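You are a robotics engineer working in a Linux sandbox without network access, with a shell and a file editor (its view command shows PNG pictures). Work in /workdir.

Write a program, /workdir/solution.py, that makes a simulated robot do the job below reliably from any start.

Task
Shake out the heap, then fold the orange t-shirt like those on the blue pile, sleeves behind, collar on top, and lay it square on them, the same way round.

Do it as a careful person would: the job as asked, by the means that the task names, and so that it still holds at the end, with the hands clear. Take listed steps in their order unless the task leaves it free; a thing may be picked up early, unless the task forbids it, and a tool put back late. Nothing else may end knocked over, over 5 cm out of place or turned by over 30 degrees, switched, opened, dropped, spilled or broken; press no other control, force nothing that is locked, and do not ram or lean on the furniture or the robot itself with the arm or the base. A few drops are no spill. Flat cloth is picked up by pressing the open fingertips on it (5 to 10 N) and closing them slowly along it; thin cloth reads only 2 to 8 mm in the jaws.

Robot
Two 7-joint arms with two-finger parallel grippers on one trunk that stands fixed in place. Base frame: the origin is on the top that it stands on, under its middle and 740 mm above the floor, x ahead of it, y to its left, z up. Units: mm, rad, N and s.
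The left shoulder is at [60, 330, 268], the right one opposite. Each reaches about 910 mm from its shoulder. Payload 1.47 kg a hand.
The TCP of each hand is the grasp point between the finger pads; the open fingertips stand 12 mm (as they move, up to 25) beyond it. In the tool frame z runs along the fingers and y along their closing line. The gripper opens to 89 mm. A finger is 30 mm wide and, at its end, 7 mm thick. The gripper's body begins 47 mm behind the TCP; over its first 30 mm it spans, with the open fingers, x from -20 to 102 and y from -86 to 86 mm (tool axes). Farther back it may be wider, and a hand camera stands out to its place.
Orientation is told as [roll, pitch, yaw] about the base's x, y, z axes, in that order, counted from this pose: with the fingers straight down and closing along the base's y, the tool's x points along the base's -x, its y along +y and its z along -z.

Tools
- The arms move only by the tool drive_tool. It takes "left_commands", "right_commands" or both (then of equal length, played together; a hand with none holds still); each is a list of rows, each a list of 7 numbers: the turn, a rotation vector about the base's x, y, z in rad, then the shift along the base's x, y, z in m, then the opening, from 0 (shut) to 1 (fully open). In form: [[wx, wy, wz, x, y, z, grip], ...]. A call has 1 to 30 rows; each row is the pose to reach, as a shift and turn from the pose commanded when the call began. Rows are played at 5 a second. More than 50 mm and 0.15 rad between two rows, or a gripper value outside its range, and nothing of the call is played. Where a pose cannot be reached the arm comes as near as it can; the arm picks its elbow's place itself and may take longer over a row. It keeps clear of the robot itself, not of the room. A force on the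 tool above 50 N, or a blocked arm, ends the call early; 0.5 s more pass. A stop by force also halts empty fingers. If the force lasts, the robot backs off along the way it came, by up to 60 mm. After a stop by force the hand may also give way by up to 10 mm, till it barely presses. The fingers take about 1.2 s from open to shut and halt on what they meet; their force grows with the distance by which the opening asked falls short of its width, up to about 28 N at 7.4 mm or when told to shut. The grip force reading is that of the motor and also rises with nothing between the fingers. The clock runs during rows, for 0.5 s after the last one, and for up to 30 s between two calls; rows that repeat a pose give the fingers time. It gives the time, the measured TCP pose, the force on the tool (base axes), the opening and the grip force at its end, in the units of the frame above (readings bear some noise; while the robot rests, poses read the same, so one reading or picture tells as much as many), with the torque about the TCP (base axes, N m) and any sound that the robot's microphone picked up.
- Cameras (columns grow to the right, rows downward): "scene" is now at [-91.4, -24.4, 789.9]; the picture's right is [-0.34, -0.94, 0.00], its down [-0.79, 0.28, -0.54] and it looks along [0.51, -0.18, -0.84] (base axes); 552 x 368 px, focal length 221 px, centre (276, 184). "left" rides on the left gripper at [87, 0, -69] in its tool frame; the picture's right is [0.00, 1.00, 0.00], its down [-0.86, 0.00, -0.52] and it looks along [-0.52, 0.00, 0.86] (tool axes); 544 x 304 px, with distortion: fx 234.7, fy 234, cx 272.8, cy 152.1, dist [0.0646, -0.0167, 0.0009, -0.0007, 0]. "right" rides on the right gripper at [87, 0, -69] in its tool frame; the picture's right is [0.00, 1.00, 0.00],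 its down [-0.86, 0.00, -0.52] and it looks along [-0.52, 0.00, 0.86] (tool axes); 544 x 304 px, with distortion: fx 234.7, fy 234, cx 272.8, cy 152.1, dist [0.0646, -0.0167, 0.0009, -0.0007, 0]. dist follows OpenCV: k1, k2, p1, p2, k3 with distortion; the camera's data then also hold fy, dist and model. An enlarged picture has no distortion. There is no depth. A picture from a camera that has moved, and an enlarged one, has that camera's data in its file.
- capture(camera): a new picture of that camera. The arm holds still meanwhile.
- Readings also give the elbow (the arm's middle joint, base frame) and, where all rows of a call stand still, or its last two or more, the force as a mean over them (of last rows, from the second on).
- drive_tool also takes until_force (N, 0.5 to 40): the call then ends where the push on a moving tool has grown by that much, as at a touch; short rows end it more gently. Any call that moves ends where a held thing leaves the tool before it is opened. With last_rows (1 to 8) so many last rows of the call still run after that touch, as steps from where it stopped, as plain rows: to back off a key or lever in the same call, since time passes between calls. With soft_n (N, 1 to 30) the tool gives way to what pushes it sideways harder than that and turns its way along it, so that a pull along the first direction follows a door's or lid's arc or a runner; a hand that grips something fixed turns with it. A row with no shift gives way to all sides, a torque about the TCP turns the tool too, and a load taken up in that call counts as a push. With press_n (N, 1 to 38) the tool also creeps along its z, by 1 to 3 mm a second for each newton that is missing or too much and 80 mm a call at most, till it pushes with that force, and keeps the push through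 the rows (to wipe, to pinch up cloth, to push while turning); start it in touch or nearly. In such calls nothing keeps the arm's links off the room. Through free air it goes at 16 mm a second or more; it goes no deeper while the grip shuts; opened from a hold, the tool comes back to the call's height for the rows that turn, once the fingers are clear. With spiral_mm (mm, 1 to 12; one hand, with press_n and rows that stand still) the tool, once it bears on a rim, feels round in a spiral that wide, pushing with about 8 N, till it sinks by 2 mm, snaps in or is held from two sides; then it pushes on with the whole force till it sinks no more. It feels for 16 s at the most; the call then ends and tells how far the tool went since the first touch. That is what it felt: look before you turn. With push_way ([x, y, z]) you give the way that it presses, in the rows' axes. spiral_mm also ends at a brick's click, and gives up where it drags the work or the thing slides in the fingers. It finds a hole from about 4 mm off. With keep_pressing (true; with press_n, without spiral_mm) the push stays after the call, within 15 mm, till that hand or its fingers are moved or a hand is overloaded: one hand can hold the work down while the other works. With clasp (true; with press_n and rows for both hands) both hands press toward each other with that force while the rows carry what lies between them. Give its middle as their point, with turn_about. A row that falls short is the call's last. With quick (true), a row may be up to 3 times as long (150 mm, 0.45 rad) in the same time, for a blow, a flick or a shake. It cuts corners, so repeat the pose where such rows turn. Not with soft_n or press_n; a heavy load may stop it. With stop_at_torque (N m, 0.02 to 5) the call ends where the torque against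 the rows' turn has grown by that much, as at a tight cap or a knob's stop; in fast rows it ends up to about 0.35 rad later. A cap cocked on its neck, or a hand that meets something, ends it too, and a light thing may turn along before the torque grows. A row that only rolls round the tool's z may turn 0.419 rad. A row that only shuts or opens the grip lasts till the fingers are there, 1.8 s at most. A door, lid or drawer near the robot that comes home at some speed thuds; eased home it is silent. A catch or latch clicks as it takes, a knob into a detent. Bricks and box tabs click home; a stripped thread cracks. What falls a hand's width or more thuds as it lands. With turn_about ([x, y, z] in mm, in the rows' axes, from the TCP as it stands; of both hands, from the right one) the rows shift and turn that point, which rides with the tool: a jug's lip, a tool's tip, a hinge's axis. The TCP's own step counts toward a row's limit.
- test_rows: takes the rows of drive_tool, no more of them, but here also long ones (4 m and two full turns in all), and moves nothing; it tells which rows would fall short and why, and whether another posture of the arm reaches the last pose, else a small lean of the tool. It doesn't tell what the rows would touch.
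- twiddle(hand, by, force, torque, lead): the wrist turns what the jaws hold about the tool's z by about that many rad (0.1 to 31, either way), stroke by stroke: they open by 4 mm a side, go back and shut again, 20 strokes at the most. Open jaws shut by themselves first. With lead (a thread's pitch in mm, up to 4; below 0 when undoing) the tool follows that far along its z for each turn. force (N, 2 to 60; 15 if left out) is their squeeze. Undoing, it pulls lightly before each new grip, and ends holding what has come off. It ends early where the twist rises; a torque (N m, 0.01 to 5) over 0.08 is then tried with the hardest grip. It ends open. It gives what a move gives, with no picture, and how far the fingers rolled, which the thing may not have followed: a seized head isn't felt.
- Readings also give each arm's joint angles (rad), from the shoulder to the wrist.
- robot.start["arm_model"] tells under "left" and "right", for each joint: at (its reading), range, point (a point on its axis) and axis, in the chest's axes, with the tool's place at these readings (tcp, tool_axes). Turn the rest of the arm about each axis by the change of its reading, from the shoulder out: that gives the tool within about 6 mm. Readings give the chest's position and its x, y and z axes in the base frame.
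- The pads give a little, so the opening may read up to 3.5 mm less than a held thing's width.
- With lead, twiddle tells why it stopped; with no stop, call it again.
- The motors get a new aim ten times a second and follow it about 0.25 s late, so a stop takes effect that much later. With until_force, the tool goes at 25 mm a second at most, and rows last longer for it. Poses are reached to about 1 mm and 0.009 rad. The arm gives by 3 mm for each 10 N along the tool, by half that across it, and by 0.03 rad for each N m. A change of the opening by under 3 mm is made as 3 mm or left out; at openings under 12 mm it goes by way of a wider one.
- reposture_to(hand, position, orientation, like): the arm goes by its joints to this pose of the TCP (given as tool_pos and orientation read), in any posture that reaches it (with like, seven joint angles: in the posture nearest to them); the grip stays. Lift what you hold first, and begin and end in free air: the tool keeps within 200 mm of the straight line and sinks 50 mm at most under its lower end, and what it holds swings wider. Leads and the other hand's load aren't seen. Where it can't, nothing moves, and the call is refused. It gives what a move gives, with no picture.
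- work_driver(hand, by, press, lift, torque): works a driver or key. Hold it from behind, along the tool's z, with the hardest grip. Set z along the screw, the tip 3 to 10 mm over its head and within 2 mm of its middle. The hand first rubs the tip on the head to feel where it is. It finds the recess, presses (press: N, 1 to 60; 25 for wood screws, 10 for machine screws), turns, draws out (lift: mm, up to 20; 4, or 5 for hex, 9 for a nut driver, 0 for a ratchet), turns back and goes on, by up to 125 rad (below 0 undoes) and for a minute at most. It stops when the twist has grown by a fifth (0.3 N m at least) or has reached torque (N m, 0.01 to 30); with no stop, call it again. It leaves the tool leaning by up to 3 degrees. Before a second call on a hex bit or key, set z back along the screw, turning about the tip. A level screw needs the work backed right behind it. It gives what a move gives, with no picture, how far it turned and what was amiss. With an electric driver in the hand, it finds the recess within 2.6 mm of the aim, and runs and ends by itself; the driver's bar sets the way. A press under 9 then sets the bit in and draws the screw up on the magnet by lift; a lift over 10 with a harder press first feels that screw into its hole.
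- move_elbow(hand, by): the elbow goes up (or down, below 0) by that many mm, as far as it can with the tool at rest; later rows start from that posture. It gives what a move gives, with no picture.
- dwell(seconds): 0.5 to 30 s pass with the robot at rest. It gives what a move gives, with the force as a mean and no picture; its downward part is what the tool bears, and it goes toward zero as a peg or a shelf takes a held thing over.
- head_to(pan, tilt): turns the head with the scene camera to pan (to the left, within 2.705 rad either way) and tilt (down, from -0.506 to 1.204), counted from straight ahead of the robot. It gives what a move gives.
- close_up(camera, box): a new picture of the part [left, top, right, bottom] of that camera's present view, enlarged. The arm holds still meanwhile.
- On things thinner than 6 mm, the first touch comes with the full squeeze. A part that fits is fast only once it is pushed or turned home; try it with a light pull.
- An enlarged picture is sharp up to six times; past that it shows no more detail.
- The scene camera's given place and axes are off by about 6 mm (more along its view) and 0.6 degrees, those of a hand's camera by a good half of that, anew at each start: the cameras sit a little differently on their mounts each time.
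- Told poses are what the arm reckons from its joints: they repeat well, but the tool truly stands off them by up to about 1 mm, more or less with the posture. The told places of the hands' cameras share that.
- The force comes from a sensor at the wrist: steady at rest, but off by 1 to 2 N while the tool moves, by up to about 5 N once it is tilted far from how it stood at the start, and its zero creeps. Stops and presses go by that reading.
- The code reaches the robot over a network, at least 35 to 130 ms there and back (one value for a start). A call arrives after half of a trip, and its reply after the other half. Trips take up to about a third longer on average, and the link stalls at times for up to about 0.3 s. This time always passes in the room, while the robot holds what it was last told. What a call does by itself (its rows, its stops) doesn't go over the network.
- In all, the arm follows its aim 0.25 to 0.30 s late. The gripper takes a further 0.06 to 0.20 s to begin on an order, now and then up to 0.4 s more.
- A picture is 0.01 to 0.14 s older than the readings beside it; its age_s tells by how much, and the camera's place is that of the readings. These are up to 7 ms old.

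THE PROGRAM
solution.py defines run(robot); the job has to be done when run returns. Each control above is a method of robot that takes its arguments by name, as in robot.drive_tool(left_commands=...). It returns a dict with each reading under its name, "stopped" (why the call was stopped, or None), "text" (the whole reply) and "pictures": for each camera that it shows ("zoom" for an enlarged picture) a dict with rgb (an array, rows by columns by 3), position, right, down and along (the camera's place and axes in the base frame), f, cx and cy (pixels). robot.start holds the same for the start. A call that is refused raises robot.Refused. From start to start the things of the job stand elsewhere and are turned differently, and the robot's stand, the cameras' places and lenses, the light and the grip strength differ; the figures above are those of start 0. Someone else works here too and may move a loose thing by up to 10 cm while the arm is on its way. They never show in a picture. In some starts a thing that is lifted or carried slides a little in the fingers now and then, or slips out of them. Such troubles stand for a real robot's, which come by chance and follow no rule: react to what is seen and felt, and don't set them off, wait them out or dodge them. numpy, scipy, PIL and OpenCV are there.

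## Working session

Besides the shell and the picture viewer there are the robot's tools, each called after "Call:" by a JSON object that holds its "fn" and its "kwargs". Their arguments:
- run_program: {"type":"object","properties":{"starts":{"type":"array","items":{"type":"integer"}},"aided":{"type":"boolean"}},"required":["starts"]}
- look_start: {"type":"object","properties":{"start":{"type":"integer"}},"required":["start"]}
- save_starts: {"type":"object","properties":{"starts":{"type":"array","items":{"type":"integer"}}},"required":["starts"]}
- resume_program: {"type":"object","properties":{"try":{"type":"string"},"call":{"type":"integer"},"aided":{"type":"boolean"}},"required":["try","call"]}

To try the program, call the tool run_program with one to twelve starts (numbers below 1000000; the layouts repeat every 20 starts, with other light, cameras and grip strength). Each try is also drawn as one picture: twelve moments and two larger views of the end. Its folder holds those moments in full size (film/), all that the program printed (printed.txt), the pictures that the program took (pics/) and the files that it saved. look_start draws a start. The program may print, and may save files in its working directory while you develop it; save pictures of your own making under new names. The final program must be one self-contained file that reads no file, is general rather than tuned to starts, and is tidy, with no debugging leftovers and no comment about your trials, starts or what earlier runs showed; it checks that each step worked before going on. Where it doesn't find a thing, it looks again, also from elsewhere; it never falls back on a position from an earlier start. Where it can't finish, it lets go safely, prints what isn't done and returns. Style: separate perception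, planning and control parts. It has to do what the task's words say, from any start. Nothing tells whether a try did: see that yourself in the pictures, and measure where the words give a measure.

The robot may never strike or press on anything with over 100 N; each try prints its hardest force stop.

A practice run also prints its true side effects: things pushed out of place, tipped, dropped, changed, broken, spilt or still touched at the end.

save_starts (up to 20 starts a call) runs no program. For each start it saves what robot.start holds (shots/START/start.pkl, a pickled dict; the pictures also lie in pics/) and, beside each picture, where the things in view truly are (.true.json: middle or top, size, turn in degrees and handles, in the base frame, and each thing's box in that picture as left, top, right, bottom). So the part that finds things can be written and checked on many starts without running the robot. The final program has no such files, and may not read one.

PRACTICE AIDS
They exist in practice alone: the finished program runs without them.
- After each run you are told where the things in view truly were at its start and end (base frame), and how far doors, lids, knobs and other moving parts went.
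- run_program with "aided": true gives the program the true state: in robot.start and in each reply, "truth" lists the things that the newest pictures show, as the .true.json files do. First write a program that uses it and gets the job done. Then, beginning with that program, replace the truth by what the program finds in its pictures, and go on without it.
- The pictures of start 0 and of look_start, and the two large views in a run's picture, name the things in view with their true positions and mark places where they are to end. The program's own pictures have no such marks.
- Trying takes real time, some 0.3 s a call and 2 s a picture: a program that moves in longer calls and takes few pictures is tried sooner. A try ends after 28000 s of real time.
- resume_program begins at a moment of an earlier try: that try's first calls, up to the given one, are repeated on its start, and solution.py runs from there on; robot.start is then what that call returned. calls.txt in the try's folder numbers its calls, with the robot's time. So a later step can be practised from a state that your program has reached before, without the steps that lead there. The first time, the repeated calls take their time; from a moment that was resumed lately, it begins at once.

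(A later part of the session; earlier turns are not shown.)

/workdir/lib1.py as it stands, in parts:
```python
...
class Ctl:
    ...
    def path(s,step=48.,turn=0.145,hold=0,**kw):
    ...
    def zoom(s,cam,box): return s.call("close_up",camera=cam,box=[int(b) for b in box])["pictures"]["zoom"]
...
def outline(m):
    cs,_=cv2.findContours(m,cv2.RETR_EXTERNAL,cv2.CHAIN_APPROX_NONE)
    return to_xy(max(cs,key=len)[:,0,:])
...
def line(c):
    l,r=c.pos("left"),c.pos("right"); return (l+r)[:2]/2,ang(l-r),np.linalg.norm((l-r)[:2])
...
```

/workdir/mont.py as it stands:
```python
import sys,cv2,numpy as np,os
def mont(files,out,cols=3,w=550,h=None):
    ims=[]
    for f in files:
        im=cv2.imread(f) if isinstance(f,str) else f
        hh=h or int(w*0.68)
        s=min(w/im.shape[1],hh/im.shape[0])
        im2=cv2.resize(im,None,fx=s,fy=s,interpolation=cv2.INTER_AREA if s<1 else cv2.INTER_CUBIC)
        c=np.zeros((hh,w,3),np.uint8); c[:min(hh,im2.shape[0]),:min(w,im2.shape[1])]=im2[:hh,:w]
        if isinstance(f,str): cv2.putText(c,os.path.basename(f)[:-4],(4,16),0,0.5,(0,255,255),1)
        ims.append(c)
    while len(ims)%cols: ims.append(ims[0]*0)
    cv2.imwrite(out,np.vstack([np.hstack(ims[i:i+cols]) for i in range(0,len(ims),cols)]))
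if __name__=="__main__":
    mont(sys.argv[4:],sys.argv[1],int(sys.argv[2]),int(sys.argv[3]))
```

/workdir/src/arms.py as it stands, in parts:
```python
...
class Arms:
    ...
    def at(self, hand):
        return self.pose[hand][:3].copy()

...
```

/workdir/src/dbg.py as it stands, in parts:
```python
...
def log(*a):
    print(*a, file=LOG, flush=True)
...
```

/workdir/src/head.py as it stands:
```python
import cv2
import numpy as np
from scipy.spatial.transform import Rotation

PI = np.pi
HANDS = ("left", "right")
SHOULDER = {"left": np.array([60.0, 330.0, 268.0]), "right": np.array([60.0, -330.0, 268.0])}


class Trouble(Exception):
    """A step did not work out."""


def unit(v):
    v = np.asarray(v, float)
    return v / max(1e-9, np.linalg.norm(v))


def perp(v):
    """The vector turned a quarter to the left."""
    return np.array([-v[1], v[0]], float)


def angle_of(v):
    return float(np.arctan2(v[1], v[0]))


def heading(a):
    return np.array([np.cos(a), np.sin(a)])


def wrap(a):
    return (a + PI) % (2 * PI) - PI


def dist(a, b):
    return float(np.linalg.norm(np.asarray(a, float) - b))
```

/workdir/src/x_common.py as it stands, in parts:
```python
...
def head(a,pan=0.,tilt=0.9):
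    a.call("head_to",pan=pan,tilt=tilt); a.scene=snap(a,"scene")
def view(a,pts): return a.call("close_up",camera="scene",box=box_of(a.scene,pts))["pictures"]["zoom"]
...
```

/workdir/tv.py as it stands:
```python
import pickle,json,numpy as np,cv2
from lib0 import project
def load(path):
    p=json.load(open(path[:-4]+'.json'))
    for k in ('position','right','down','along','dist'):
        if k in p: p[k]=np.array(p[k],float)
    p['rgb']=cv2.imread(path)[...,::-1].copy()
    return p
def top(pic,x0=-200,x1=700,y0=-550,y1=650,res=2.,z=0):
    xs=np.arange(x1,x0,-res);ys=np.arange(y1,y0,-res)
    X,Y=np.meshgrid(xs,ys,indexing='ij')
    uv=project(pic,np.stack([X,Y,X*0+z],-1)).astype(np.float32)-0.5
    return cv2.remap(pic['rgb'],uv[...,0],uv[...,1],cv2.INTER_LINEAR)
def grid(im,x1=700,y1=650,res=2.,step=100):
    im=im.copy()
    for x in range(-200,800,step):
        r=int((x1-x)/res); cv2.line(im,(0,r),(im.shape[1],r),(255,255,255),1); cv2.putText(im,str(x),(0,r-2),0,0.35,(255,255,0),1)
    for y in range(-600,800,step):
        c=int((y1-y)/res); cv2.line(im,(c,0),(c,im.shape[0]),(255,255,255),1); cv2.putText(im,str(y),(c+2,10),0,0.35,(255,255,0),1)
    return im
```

View /workdir/tmp/m.png

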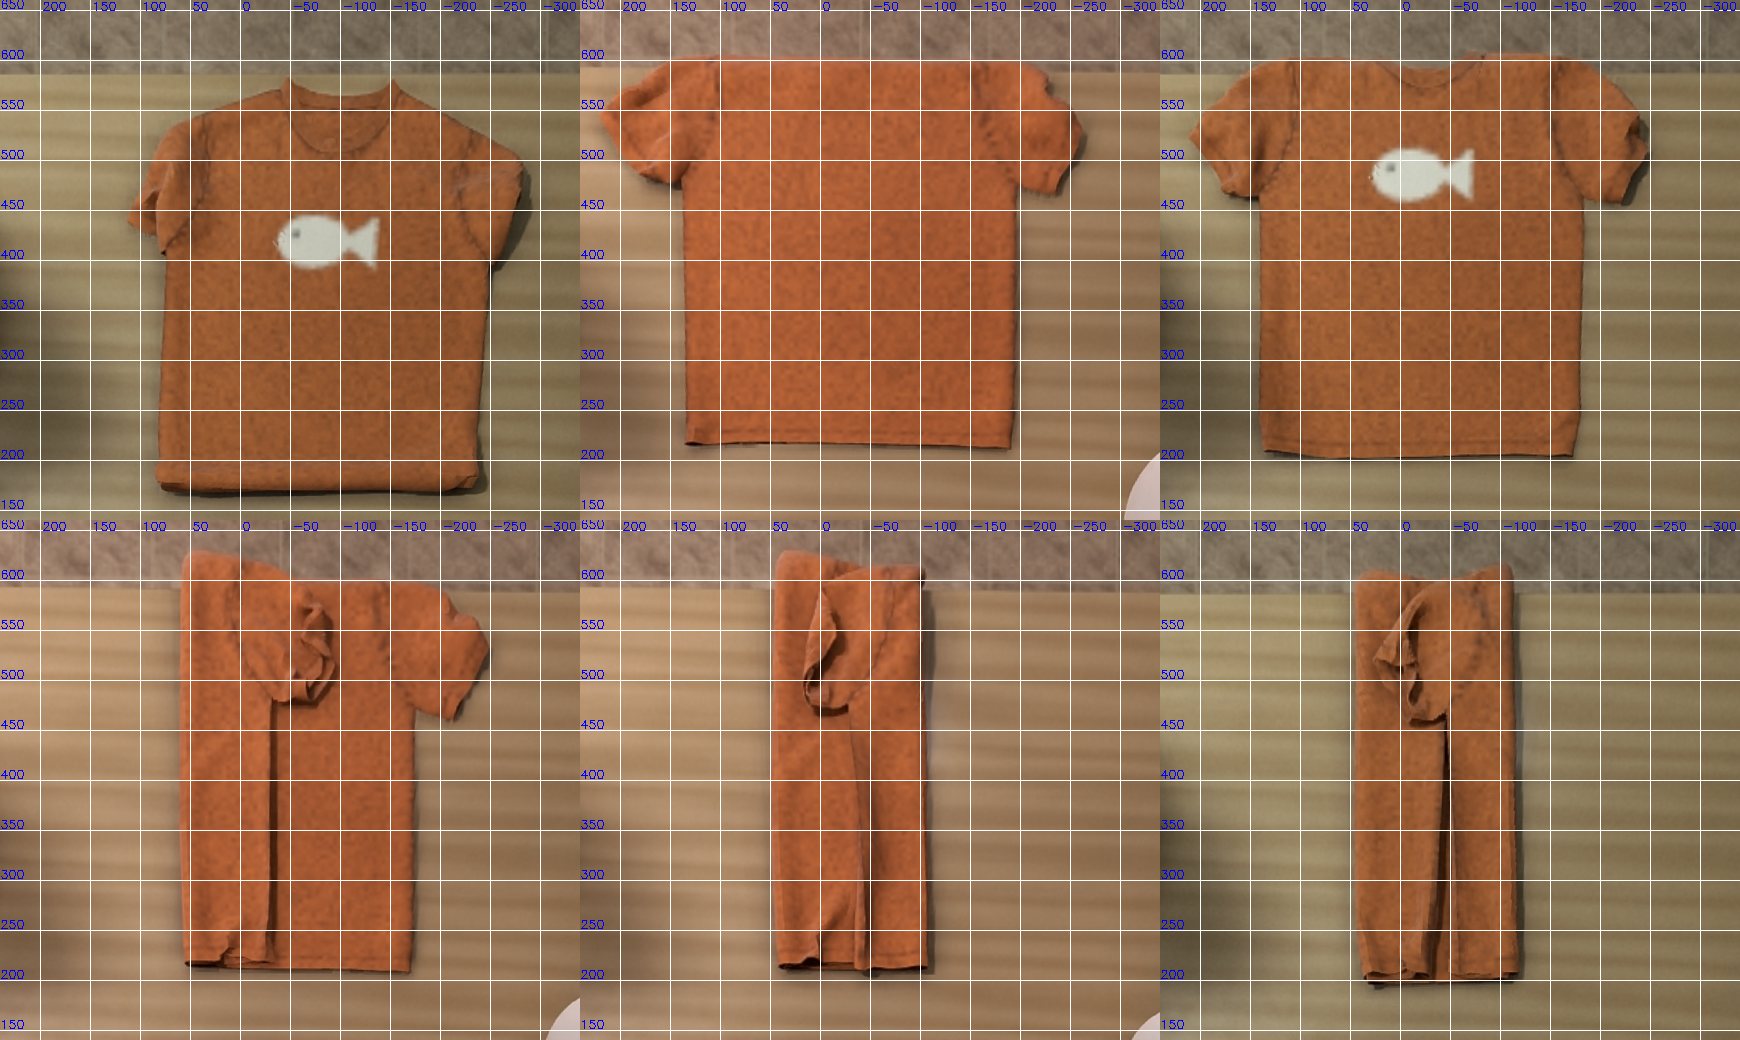

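```bash
cd /workdir && cat > src/see.py <<'E'
# ---------------------------------------------------------------------------------------------
# Perception: pictures are redrawn as maps seen from straight above, in cells of CELL mm.
# ---------------------------------------------------------------------------------------------

CELL = 2.0
ORIGIN = np.array([40.0, -500.0])
GRID = np.stack(np.meshgrid(np.arange(ORIGIN[0], 720, CELL), np.arange(ORIGIN[1], 640, CELL),
                            indexing="ij"), -1)

# A flat t-shirt: along it from the hem, and to the left of its middle.
HALF_SHIRT = [(0, 160), (260, 163), (255, 198), (325, 228), (375, 188), (405, 145), (428, 90),
              (432, 62), (445, 53), (429, 30)]
SHIRT = np.array(HALF_SHIRT + [(a, -b) for a, b in HALF_SHIRT[::-1]], float)
MARKS = {"hem": (0, 160), "sleeve": (310, 220), "shoulder": (385, 165)}


def project(picture, points):
    """Pixel places of points given in the base frame."""
    ray = np.asarray(points, float) - picture["position"]
    depth = np.maximum(ray @ picture["along"], 1e-3)
    x, y = ray @ picture["right"] / depth, ray @ picture["down"] / depth
    if picture.get("dist") is not None:
        k1, k2, p1, p2, k3 = picture["dist"]
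        r2 = np.minimum(x * x + y * y, 2.5)
        radial = 1 + r2 * (k1 + r2 * (k2 + r2 * k3))
        x, y = (x * radial + 2 * p1 * x * y + p2 * (r2 + 2 * x * x),
                y * radial + p1 * (r2 + 2 * y * y) + 2 * p2 * x * y)
    return np.stack([picture["cx"] + picture["f"] * x,
                     picture["cy"] + picture.get("fy", picture["f"]) * y], -1)


def disc(radius):
    size = 2 * int(round(radius / CELL)) + 1
    return cv2.getStructuringElement(cv2.MORPH_ELLIPSE, (size, size))


def grown(mask, by):
    change = cv2.dilate if by > 0 else cv2.erode
    return change(mask.astype(np.uint8), disc(abs(by))) > 0


def cells_of(points):
    """Places as (column, row) of the map."""
    return np.round((np.asarray(points, float) - ORIGIN) / CELL).astype(np.int32)[..., ::-1].copy()


def painted(polygon):
    return cv2.fillPoly(np.zeros(GRID.shape[:2], np.uint8), [cells_of(polygon)], 1) > 0


def outlines(mask):
    """The outlines of the patches in a mask, in mm, the largest first."""
    found, _ = cv2.findContours(mask.astype(np.uint8), cv2.RETR_EXTERNAL, cv2.CHAIN_APPROX_NONE)
    found = sorted(found, key=cv2.contourArea, reverse=True)
    return [ORIGIN + CELL * c[:, 0, ::-1] for c in found]


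def area_of(mask):
    return np.count_nonzero(mask) * CELL ** 2


class Map:
    """One picture redrawn on the level z, its colours told apart against the table's own."""

    def __init__(self, picture, z, rows=None):
        pixels = project(picture, np.dstack([GRID, np.full(GRID.shape[:2], z)])).astype(np.float32) - 0.5
        height, width = picture["rgb"].shape[:2]
        self.seen = ((pixels > 0) & (pixels < (width - 1, (rows or height) - 1))).all(-1)
        self.rgb = cv2.remap(picture["rgb"], pixels[..., 0], pixels[..., 1], cv2.INTER_LINEAR)
        light = np.log(cv2.GaussianBlur(self.rgb.astype(np.float32), (0, 0), 0.7) + 4)
        red, green, blue = light[..., 0] - light[..., 1], light[..., 1], light[..., 2] - light[..., 1]
        wood = self.seen & (red > 0.05) & (red < 0.36) & (blue < -0.25) & (green > 4.1)
        if np.count_nonzero(wood) < 200:
            raise Trouble("the table is not in view")
        red, green, blue = (c - np.median(c[wood]) for c in (red, green, blue))
        self.orange = self.seen & (red > 0.17)
        self.blue = self.seen & (red < -0.3) & (blue > 0.4)
        self.white = self.seen & (red < 0.1) & (red > -0.3) & (blue > 0.17) & (green > -0.35)
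        self.table = self.seen & (np.abs(red) < 0.12) & (np.abs(blue) < 0.12)


def table_edges(view):
    """The x of the table's far edge and the y of its right edge."""
    bare = view.seen & ~grown(view.orange | view.blue, 10)
    x, y = GRID[:, 0, 0], GRID[0, :, 1]
    edges = []
    for axis, places, band, outward in ((1, x, (y > -250) & (y < 150), 1), (0, y, (x > 350) & (x < 500), -1)):
        share = (view.table.compress(band, axis).sum(axis) + 1.0) / (bare.compress(band, axis).sum(axis) + 1.0)
        seen = view.seen.compress(band, axis).mean(axis) > 0.3
        on_table = places[seen & (share > 0.5)]
        if not len(on_table):
            raise Trouble("the table's edges are not in view")
        edges.append(float(outward * np.max(outward * on_table)))
    return edges


class Cloth:
    """The orange shirt's patch in a map."""

    def __init__(self, view, edges):
        room = (GRID[..., 0] < edges[0] + 45) & (GRID[..., 1] > edges[1] - 8)
        patches = outlines(grown(grown(view.orange & room, -2), 2))
        if not patches or area_of(painted(patches[0])) < 8000:
            raise Trouble("the orange shirt is not in view")
        hull = painted(cv2.convexHull(patches[0].astype(np.float32))[:, 0])
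        filled = painted(patches[0])
        self.print = view.white & filled
        self.outline = outlines(filled | (grown(view.white, 2) & hull))[0]
        self.mask = painted(self.outline)
        self.points = GRID[self.mask]
        self.middle = self.points.mean(0)
        self.rgb = view.rgb  #DBG

    def shows_print(self):
        return area_of(self.print) > 700

    def extreme(self, near, way, within=50.0):
        """The outline's point near a place that lies farthest along a way."""
        gap = np.linalg.norm(self.outline - near, axis=1)
        close = self.outline[gap < max(within, gap.min() + 15)]
        return close[np.argmax(close @ way)]

    def outward(self, point, within=45.0):
        """The way that the cloth points at a place on its outline, and how much of the round it fills."""
        close = self.points[np.linalg.norm(self.points - point, axis=1) < within]
        return unit(point - close.mean(0)), len(close) * CELL ** 2 / (PI * within ** 2)

    def tips(self):
        """The outline's corners, each with the share of the round that it fills, the sharpest first."""
        kernel = disc(45).astype(np.float32)
        fill = cv2.filter2D(self.mask.astype(np.float32), -1, kernel / kernel.sum())
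        columns, rows = cells_of(self.outline).T
        fill, found = fill[rows, columns], []
        for i in np.argsort(fill):
            if fill[i] < 0.44 and all(dist(self.outline[i], p) > 45 for p, _ in found):
                found.append((self.outline[i], float(fill[i])))
        return found


class Frame:
    """A place and a heading on the table."""

    def __init__(self, origin, angle):
        self.origin, self.angle = np.asarray(origin, float), float(angle)
        self.along, self.left = heading(angle), perp(heading(angle))

    def place(self, local):
        return self.origin + np.asarray(local, float) @ np.array([self.along, self.left])

    def local(self, points):
        return (np.asarray(points, float) - self.origin) @ np.array([self.along, self.left]).T


def clipped(polygon, normal, offset):
    """The part of a polygon that lies behind a line."""
    side = polygon @ normal - offset
    kept = []
    for i in range(len(polygon)):
        if (side[i - 1] < 0) != (side[i] < 0):
            kept.append(polygon[i - 1] + (polygon[i] - polygon[i - 1]) * side[i - 1] / (side[i - 1] - side[i]))
        if side[i] < 0:
            kept.append(polygon[i])
    return np.array(kept).reshape(-1, 2)


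class Shape:
    """The t-shirt lying somewhere, with all that is beyond one line folded over."""

    CENTRE = np.array([225.0, 0.0])
    STEP, SIZE = 4.0, 200

    def __init__(self, x, y, angle, fold_angle=0.0, fold_offset=400.0):
        self.values = np.array([x, y, angle, fold_angle, fold_offset], float)
        self.frame = Frame((x, y) - self.CENTRE[0] * heading(angle), angle)
        self.normal = heading(fold_angle)
        self.offset = fold_offset + self.CENTRE @ self.normal
        self.score = 0.0

    def is_folded(self, local):
        return np.asarray(local, float) @ self.normal > self.offset

    def place(self, local):
        """Where points of the flat shirt lie."""
        beyond = np.maximum(np.asarray(local, float) @ self.normal - self.offset, 0.0)
        return self.frame.place(local - 2 * beyond[..., None] * self.normal)

    def parts(self):
        """The outlines of the part that stays and of the one that is folded over."""
        return [self.place(clipped(SHIRT, s * self.normal, s * self.offset)) for s in (1, -1)]

    @classmethod
    def raster(cls, polygons, middle):
        image = np.zeros((cls.SIZE, cls.SIZE), np.uint8)
        for polygon in polygons:
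            if len(polygon) > 2:
                fine = ((polygon - middle) / cls.STEP + cls.SIZE / 2) * 16
                cv2.fillPoly(image, [np.round(fine).astype(np.int32)], 1, shift=4)
        return image

    @classmethod
    def signature(cls, image):
        """A raster's middle, and its farthest reach from there in each of 72 directions."""
        moments = cv2.moments(image, True)
        middle = np.array([moments["m10"], moments["m01"]]) / moments["m00"]
        rim = np.vstack(cv2.findContours(image, cv2.RETR_EXTERNAL, cv2.CHAIN_APPROX_NONE)[0])[:, 0] - middle
        reach = np.zeros(72)
        sector = np.round(np.arctan2(rim[:, 1], rim[:, 0]) * 36 / PI).astype(int) % 72
        np.maximum.at(reach, sector, np.linalg.norm(rim, axis=1))
        return (middle - cls.SIZE / 2) * cls.STEP, reach


def improved(shape, target, middle, free):
    """Climbs to the nearest best overlap with a raster, changing the first `free` values."""
    def scored(values):
        trial = Shape(*values)
        image = Shape.raster(trial.parts(), middle)
        trial.score = np.count_nonzero(image & target) / np.count_nonzero(image | target)
        return trial

    best = scored(shape.values)
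    for scale in (1.0, 0.5, 0.25, 0.12):
        steps = np.diag([12.0, 12.0, 0.06, 0.1, 16.0])[:free] * scale
        if free > 3:
            shift = heading(best.values[2] + best.values[3])
            steps = np.vstack([steps, np.array([*(-12 * shift), 0, 0, 12.0]) * scale])
        for _ in range(8):
            before = best
            for step in (*steps, *-steps):
                trial = scored(best.values + step)
                if trial.score > best.score:
                    best = trial
            if best is before:
                break
    return best


def fit_shirt(cloth):
    """The flat shape and the once folded shape that cover the cloth best."""
    target = Shape.raster([cloth.outline], cloth.middle)
    _, seen = Shape.signature(target)
    turned = np.array([np.roll(seen, -k) for k in range(72)])
    folds = [(0.0, 400.0)] + [(a, d) for a in np.radians(np.arange(0, 360, 15)) for d in range(0, 220, 25)]
    guesses = []
    for fold in folds:
        middle, reach = Shape.signature(Shape.raster(Shape(0, 0, 0, *fold).parts(), (0, 0)))
        misfit = np.abs(turned - reach).mean(1)
        for k in np.flatnonzero((misfit <= np.roll(misfit, 1)) & (misfit <= np.roll(misfit, -1))):
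            place = cloth.middle - Frame((0, 0), k * PI / 36).place(middle)
            guesses.append((misfit[k], (*place, k * PI / 36, *fold)))
    guesses.sort()
    flat = [improved(Shape(*v), target, cloth.middle, 3) for _, v in guesses if v[4] == 400.0]
    folded = [improved(Shape(*v), target, cloth.middle, 5) for _, v in guesses[:14]]
    return max(flat, key=lambda s: s.score), max(folded + flat, key=lambda s: s.score)


def shift_between(cloth, view, point, radius=60.0, most=36.0):
    """How far the cloth round a point lies from where it was seen before, and the share that disagrees."""
    column, row = cells_of(point)
    r, m = int(radius / CELL), int(most / CELL)

    def cut(mask, half):
        return np.pad(mask.astype(np.float32), half)[row:row + 2 * half + 1, column:column + 2 * half + 1]

    weight = cut(view.seen, r) * disc(radius)
    if weight.sum() < 0.3 * disc(radius).sum():
        raise Trouble("the place to pinch is not in the hand's view")
    now = cut(view.orange | (view.white & grown(cloth.print, most)), r)
    wrong = cv2.matchTemplate(cut(cloth.mask, r + m), weight * (1 - 2 * now), cv2.TM_CCORR)
    wrong = (wrong + (weight * now).sum()) / weight.sum()
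    shifts = -CELL * (np.dstack(np.indices(wrong.shape)) - m)
    best = np.unravel_index(np.argmin(wrong + 6e-5 * (shifts ** 2).sum(-1)), wrong.shape)
    return shifts[best], float(wrong[best])


class Pile:
    """The top shirt of the pile. Its frame starts in the middle of the collar end and runs to the fold."""

    def __init__(self, outline, top):
        middle, size, angle = cv2.minAreaRect(outline.astype(np.float32))
        frame = Frame(middle, np.radians(angle) + (PI / 2 if size[1] > size[0] else 0.0))
        self.width, self.length = sorted(size)
        along = frame.local(GRID[painted(outline)])[:, 0]
        ends = [np.count_nonzero(s * along > self.length / 2 - 18) for s in (1, -1)]
        angle = wrap(frame.angle + (PI if ends[0] < ends[1] else 0.0))
        self.middle, self.top = np.array(middle), top
        self.frame = Frame(self.middle - heading(angle) * self.length / 2, angle)

    def corners(self, margin=0.0):
        half = self.width / 2 + margin
        far = self.length + margin
        return self.frame.place([(-margin, half), (far, half), (far, -half), (-margin, -half)])


def blue_outline(view, near):
    """The outline of the shirt-sized blue patch nearest to a place."""
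    patches = [c for c in outlines(grown(grown(view.blue, -4), 4))[:4] if 25000 < area_of(painted(c)) < 90000]
    if not patches:
        raise Trouble("the blue pile is not in view")
    return min(patches, key=lambda c: dist(c.mean(0), near))


def measure_pile(pictures, near):
    """The pile from two pictures taken above it: its rim lies on the level where both agree."""
    levels = (20.0, 60.0)
    gaps = []
    for z in levels:
        first, second = (GRID[painted(blue_outline(Map(p, z), near))].mean(0) for p in pictures)
        gaps.append(first - second)
    change = gaps[1] - gaps[0]
    rim = levels[0] - (levels[1] - levels[0]) * (gaps[0] @ change) / (change @ change)
    if not 5 < rim < 150:
        raise Trouble("the pile's height is unclear")
    both = [painted(blue_outline(Map(p, rim), near)) for p in pictures]
    return Pile(outlines(both[0] & both[1])[0], rim + 10.0)

E
cat > tmp/t2.py <<'E'
import sys,glob,time,re; sys.path.insert(0,'/workdir')
import tv,cv2,numpy as np
from mont import mont
G={}; exec(open('src/head.py').read()+open('src/see.py').read(),G); globals().update(G)
for d in sorted(glob.glob('runs/00[89]_*')):
    z=sorted(glob.glob(d+'/pics/*zoom.png')); L=sorted(glob.glob(d+'/pics/*left.png'))[1:]
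    v=Map(tv.load(z[0]),0); e=table_edges(v)
    s=Map(tv.load(sorted(glob.glob(d+'/pics/*scene.png'))[1]),30); c=blue_outline(s,(400,0)).mean(0)
    tr=re.search(r'PILE (.*)',open(d+'/log.txt').read()).group(1)
    out=[d[5:],e,c.round(),tr]
    if len(L)>1:
        p=measure_pile([tv.load(f) for f in L],c); out+=[p.middle.round(),round(np.degrees(p.frame.angle)+90),round(p.width),round(p.length),round(p.top)]
    print(*out)
E
python3 tmp/t2.py
```

```text
008_start0 [672.0, -468.0] [378. 371.] [375.0, 380.0, 31.0] 124.0
008_start1 [672.0, -464.0] [368. 231.] [354.0, 228.0, 31.0] 77.0
008_start2 [672.0, -476.0] [363. 299.] [367.0, 308.0, 31.0] 93.0
008_start3 [668.0, -450.0] [408. 260.] [419.0, 251.0, 31.0] 96.0 [421. 251.] 97 183 220 39
008_start4 [672.0, -452.0] [383. 380.] [394.0, 373.0, 31.0] 120.0 [394. 375.] 121 183 219 42
008_start5 [670.0, -454.0] [359. 372.] [361.0, 370.0, 31.0] 75.0
008_start6 [674.0, -458.0] [437. 332.] [446.0, 333.0, 31.0] 90.0 [446. 328.] 90 180 216 40
008_start7 [670.0, -474.0] [420. 215.] [417.0, 223.0, 31.0] 79.0 [423. 219.] 80 182 217 38
008_start8 [672.0, -450.0] [336. 378.] [355.0, 379.0, 31.0] 88.0
008_start9 [672.0, -472.0] [394. 204.] [394.0, 207.0, 31.0] 90.0 [396. 202.] 90 180 216 38
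009_start10 [672.0, -478.0] [392. 246.] [403.0, 256.0, 31.0] 96.0 [404. 254.] 96 183 220 38
009_start11 [674.0, -462.0] [368. 276.] [374.0, 275.0, 31.0] 101.0
009_start12 [674.0, -472.0] [400. 171.] [401.0, 180.0, 31.0] 61.0 [407. 177.] 60 186 222 38
009_start13 [670.0, -456.0] [345. 231.] [346.0, 220.0, 31.0] 112.0
009_start14 [670.0, -476.0] [408. 258.] [416.0, 265.0, 31.0] 92.0 [420. 267.] 92 181 217 39
009_start15 [672.0, -470.0] [382. 302.] [374.0, 304.0, 31.0] 72.0
009_start16 [672.0, -470.0] [399. 181.] [405.0, 191.0, 31.0] 90.0 [408. 188.] 90 180 216 38
009_start17 [670.0, -466.0] [390. 356.] [388.0, 360.0, 31.0] 117.0
009_start18 [670.0, -468.0] [378. 316.] [395.0, 329.0, 31.0] 60.0 [393. 333.] 62 182 220 40
009_start19 [672.0, -456.0] [366. 332.] [370.0, 333.0, 31.0] 98.0
```

```bash
cd /workdir && ls -la . src tmp && cat build.py src/head.py src/dbg.py src/arms.py
```

```text
.:
total 88
drwxr-xr-x  9 agent agent  4096 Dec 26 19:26 .
drwxr-xr-x 22 root  root   4096 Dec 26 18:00 ..
drwx------  3 agent agent  4096 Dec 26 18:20 .config
-rw-r--r--  1 agent agent   132 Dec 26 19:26 build.py
-rw-r--r--  1 agent agent   678 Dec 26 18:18 kin.py
-rw-r--r--  1 agent agent  3620 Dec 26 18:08 lib0.py
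-rw-r--r--  1 agent agent 10842 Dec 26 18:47 lib1.py
-rw-r--r--  1 agent agent  2242 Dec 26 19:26 mock.py
-rw-r--r--  1 agent agent   773 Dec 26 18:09 mont.py
drwxr-xr-x  2 agent agent  4096 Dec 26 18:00 pics
drwxr-xr-x 50 agent agent  4096 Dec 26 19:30 runs
drwxr-xr-x 22 agent agent  4096 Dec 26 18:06 shots
-rw-r--r--  1 agent agent 13541 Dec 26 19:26 solution.py
drwxr-xr-x  2 agent agent  4096 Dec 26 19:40 src
drwxr-xr-x  3 agent agent  4096 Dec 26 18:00 start0
drwxr-xr-x  6 agent agent  4096 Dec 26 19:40 tmp
-rw-r--r--  1 agent agent   975 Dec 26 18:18 tv.py

src:
total 52
drwxr-xr-x 2 agent agent  4096 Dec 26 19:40 .
drwxr-xr-x 9 agent agent  4096 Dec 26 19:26 ..
-rw-r--r-- 1 agent agent  8612 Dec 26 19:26 arms.py
-rw-r--r-- 1 agent agent  1249 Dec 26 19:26 dbg.py
-rw-r--r-- 1 agent agent   717 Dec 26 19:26 head.py
-rw-r--r-- 1 agent agent 14347 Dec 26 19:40 see.py
-rw-r--r-- 1 agent agent  1498 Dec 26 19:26 x_common.py
-rw-r--r-- 1 agent agent  1461 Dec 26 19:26 x_survey.py

tmp:
total 10740
drwxr-xr-x 6 agent agent    4096 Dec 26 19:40 .
drwxr-xr-x 9 agent agent    4096 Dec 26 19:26 ..
-rw-r--r-- 1 agent agent     400 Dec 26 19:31 elb.py
-rw-r--r-- 1 agent agent 2069313 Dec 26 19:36 m.png
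-rw-r--r-- 1 agent agent 2732225 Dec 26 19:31 m2.png
drwxr-xr-x 2 agent agent    4096 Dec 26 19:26 mock_start0
drwxr-xr-x 2 agent agent    4096 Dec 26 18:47 mock_start100
drwxr-xr-x 2 agent agent    4096 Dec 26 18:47 mock_start20
drwxr-xr-x 2 agent agent    4096 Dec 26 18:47 mock_start60
-rw-r--r-- 1 agent agent 3101830 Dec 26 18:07 scenes0.png
-rw-r--r-- 1 agent agent 3040335 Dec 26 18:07 scenes1.png
-rw-r--r-- 1 agent agent     705 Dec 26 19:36 t1.py
-rw-r--r-- 1 agent agent     758 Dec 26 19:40 t2.py
-rw-r--r-- 1 agent agent    3404 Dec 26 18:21 top.txt
import sys
parts=sys.argv[1:]
open('/workdir/solution.py','w').write("\n".join(open(f'/workdir/src/{p}.py').read() for p in parts))
import cv2
import numpy as np
from scipy.spatial.transform import Rotation

PI = np.pi
HANDS = ("left", "right")
SHOULDER = {"left": np.array([60.0, 330.0, 268.0]), "right": np.array([60.0, -330.0, 268.0])}


class Trouble(Exception):
    """A step did not work out."""


def unit(v):
    v = np.asarray(v, float)
    return v / max(1e-9, np.linalg.norm(v))


def perp(v):
    """The vector turned a quarter to the left."""
    return np.array([-v[1], v[0]], float)


def angle_of(v):
    return float(np.arctan2(v[1], v[0]))


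def heading(a):
    return np.array([np.cos(a), np.sin(a)])


def wrap(a):
    return (a + PI) % (2 * PI) - PI


def dist(a, b):
    return float(np.linalg.norm(np.asarray(a, float) - b))

import time, os, re, pickle
LOG = open("log.txt", "a")
def log(*a):
    print(*a, file=LOG, flush=True)
def variant():
    return int(re.findall(r"start(\d+)", os.getcwd())[0])
def log_call(s, name, r, t):
    s.n = getattr(s, "n", 0) + 1
    f = lambda v: " ".join(f"{x:.0f}" for x in v)
    g = lambda v: " ".join(f"{x:.1f}" for x in v)
    log(f"[{s.n}] {name} t={r.get('time')} real={time.time()-t:.0f}", (r.get('stopped') or "")[:110],
        *[f"|{h[0]} {f(r[h+'_tool_pos'])} F {g(r[h+'_ft_force'])} w{r[h+'_width']} q {g(r[h+'_joint angles'])}" for h in HANDS if h+'_tool_pos' in r],
        *[f"{k}:{r[k]}" for k in r if "sound" in k or "short" in k])
    if r.get("truth"): s.truth = r["truth"]
def truth_of(s, name="orange"):
    L = [t for t in getattr(s, "truth", []) if name in t["name"]]
    return max(L, key=lambda t: t["centre"][2]) if L else None
def tlog(s, tag):
    t = truth_of(s)
    if t: log("  TRUTH", tag, np.array(t["own_corners"]).astype(int).tolist(), "neck", t.get("neck"), "open", t["lies_open"], "top", t["top_z"], {k: v for k, v in t.items() if k not in ("name", "centre", "corners", "own_corners", "neck", "lies_open", "top_z", "box")})
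    t = truth_of(s, "blue")
    if t: log("  PILE", t["centre"], t["yaw"])

FULL_OPEN = 88.8
TIP = 24.0                       # fingertips beyond the TCP when half shut or shut
YAW_PLAY = 2.85                  # how far the wrist rolls from its middle
PARK = {"left": (380.0, 480.0, 300.0), "right": (380.0, -480.0, 300.0)}


def middle_yaw(hand, p):
    """The tool's yaw at p with the wrist in the middle of its range."""
    return angle_of(np.asarray(p[:2]) - SHOULDER[hand][:2]) + PI


def rotation_of(yaw, lean):
    """Lean is the way that the fingers swing out from straight down, times the angle."""
    return Rotation.from_rotvec([lean[1], -lean[0], 0.0]) * Rotation.from_euler("z", yaw)


def lean_to_reach(hand, p, lean=(0.0, 0.0)):
    """The lean nearest to the wished one that leaves the arm neither stretched nor folded."""
    offset = np.asarray(p, float) - SHOULDER[hand]
    extra = np.arange(-0.8, 1.2, 0.01)
    leans = np.asarray(lean, float) + extra[:, None] * unit(offset[:2])
    tilt = np.linalg.norm(leans, axis=1, keepdims=True) + 1e-9
    fingers = np.hstack([leans / tilt * np.sin(tilt), -np.cos(tilt)])
    flange = offset - 246.0 * fingers
    outward = np.append(unit(offset[:2]), 0.3)
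    side = outward - fingers * (fingers @ outward)[:, None]
    wrist = np.linalg.norm(flange - 76.0 * side / np.linalg.norm(side, axis=1, keepdims=True), axis=1)
    strain = np.maximum(0.0, np.maximum(175.0 - wrist, wrist - 622.0))
    return leans[np.argmin(strain + np.abs(extra))]


class Arms:
    """Moves both hands along way points and checks that they got there.

    A pose is [x, y, z, yaw, lean x, lean y, opening]. A way point is a dict that changes any of
    p (position), z, by (a shift), yaw, lean and w (opening), in at least n rows.
    """

    def __init__(self, robot):
        self.robot = robot
        self.reply = robot.start
        self.pose, self.wish = {}, {}
        for hand in HANDS:
            width = self.width(hand)
            self.pose[hand] = np.array([0, 0, 0, 0, 0, 0, width if width > 15 else 0.0])
        self.sync()

    def call(self, name, **args):
        t = time.time()  #DBG
        reply = getattr(self.robot, name)(**args)
        log_call(self, name, reply, t)  #DBG
        if "left_tool_pos" in reply:
            self.reply = reply
        return reply

    def sync(self):
        """Takes the measured poses as the commanded ones."""
        for hand in HANDS:
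            p = np.array(self.reply[hand + "_tool_pos"], float)
            turn = Rotation.from_euler("xyz", self.reply[hand + "_orientation"])
            fingers = turn.apply([0.0, 0.0, -1.0])
            lean = unit(fingers[:2]) * np.arctan2(np.hypot(*fingers[:2]), -fingers[2])
            yaw = (rotation_of(0.0, lean).inv() * turn).as_rotvec()[2]
            roll = self.reply[hand + "_joint angles"][6] * (1 if hand == "left" else -1)
            near = middle_yaw(hand, p) + roll
            p[2] -= 0.3 * max(0.0, self.force(hand)[2] - 1.0)
            self.pose[hand] = np.array([*p, near + wrap(yaw - near), *lean, self.pose[hand][6]])
            self.wish[hand] = self.pose[hand] * [1, 1, 1, 1, 0, 0, 1]

    def at(self, hand):
        return self.pose[hand][:3].copy()

    def yaw(self, hand):
        return self.wish[hand][3]

    def width(self, hand):
        return self.reply[hand + "_width"]

    def force(self, hand):
        return np.array(self.reply[hand + "_ft_force"], float)

    @staticmethod
    def feasible(hand, wish):
        pose = wish.copy()
        middle = middle_yaw(hand, wish)
        pose[3] = np.clip(wish[3], middle - YAW_PLAY, middle + YAW_PLAY)
        pose[4:6] = lean_to_reach(hand, wish[:3], wish[4:6])
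        return pose

    def move(self, ways, step=48.0, hold=0, **options):
        """Plays the way points of each hand in `ways` together."""
        ways = {h: [w] if isinstance(w, dict) else w for h, w in ways.items()}
        turn = 0.4 if options.get("quick") else 0.14
        poses = {h: [] for h in ways}
        for index in range(max(len(w) for w in ways.values())):
            goal, rows = {}, 1
            for hand, way in ways.items():
                point = way[index] if index < len(way) else {}
                g = goal[hand] = self.wish[hand].copy()
                g[:len(point.get("p", ()))] = point.get("p", ())
                g[2] = point.get("z", g[2])
                g[:3] += point.get("by", 0.0)
                g[3], g[4:6] = point.get("yaw", g[3]), point.get("lean", g[4:6])
                g[6] = point.get("w", g[6])
                change = g - self.wish[hand]
                rows = max(rows, point.get("n", 1), int(np.ceil(np.linalg.norm(change[:3]) / step)),
                           int(np.ceil(np.linalg.norm(change[3:6]) / turn)))
            for hand in ways:
                for wish in np.linspace(self.wish[hand], goal[hand], rows + 1)[1:]:
                    poses[hand].append(self.feasible(hand, wish))
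                self.wish[hand] = goal[hand]
        for hand in ways:
            poses[hand] += [poses[hand][-1]] * hold
        while next(iter(poses.values())):
            if self.play(poses, options):
                break

    def rows_for(self, poses, scale):
        """Up to 30 rows for each hand; puts poses in between where a step is too long."""
        rows = {h: [] for h in poses}
        last = {h: np.zeros(6) for h in poses}
        back = {h: rotation_of(self.pose[h][3], self.pose[h][4:6]).inv() for h in poses}
        done = 0
        while done < min(30, len(next(iter(poses.values())))):
            new = {}
            for hand in poses:
                pose = poses[hand][done]
                turn = (rotation_of(pose[3], pose[4:6]) * back[hand]).as_rotvec()
                new[hand] = np.append(turn, (pose[:3] - self.pose[hand][:3]) / 1000)
            if done and any(np.linalg.norm(last[h][:3]) > 2.6 for h in poses):
                break
            if any(dist(new[h][:3], last[h][:3]) > 0.149 * scale
                   or dist(new[h][3:], last[h][3:]) > 0.0499 * scale for h in poses):
                for hand in poses:
                    before = poses[hand][done - 1] if done else self.pose[hand]
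                    poses[hand].insert(done, (before + poses[hand][done]) / 2)
                continue
            for hand in poses:
                grip = np.clip(poses[hand][done][6] / FULL_OPEN, 0.0, 1.0)
                rows[hand].append([float(v) for v in (*new[hand], grip)])
            last, done = new, done + 1
        return rows

    def play(self, poses, options):
        """Plays and removes the first poses. True if the call ended at the asked force."""
        rows = self.rows_for(poses, 3 if options.get("quick") else 1)
        reply = self.call("drive_tool", **{h + "_commands": r for h, r in rows.items()}, **options)
        for hand in poses:
            self.pose[hand] = poses[hand][len(rows[hand]) - 1]
            del poses[hand][:len(rows[hand])]
        miss = max(dist(reply[h + "_tool_pos"], self.pose[h][:3]) for h in poses)
        stopped = reply["stopped"]
        if stopped or miss > 10 or "press_n" in options:
            self.sync()
        if stopped and "until_force" in options and "as was asked" in stopped:
            return True
        if stopped:
            raise Trouble(stopped)
        if miss > 25 and "press_n" not in options:
            raise Trouble("a hand fell short by %.0f mm" % miss)
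        return False

    def straighten(self, hand):
        """Brings an arm whose elbow has wandered back to its upright posture."""
        joints = self.reply[hand + "_joint angles"]
        if max(abs(joints[2]), abs(joints[4])) < 0.6:
            return
        sign = 1 if hand == "left" else -1
        middle = middle_yaw(hand, self.at(hand))
        like = [sign * (PI - middle), 0.0, 0.0, 1.7, 0.0, 1.5, sign * (self.pose[hand][3] - middle)]
        try:
            self.call("reposture_to", hand=hand, position=list(self.reply[hand + "_tool_pos"]),
                      orientation=list(self.reply[hand + "_orientation"]), like=like)
        except self.robot.Refused as e:
            log("reposture refused", e)  #DBG
            return
        self.sync()

    def park(self, hands=HANDS):
        """Takes the empty hands out of the head camera's view."""
        ways = {}
        for hand in hands:
            middle = middle_yaw(hand, PARK[hand])
            yaw = np.clip(self.yaw(hand), middle - 1.6, middle + 1.6)
            ways[hand] = dict(p=PARK[hand], yaw=yaw, lean=(0, 0))
        self.move(ways, step=110, hold=1, quick=True)
        self.sync()
        for hand in hands:
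            self.straighten(hand)
```

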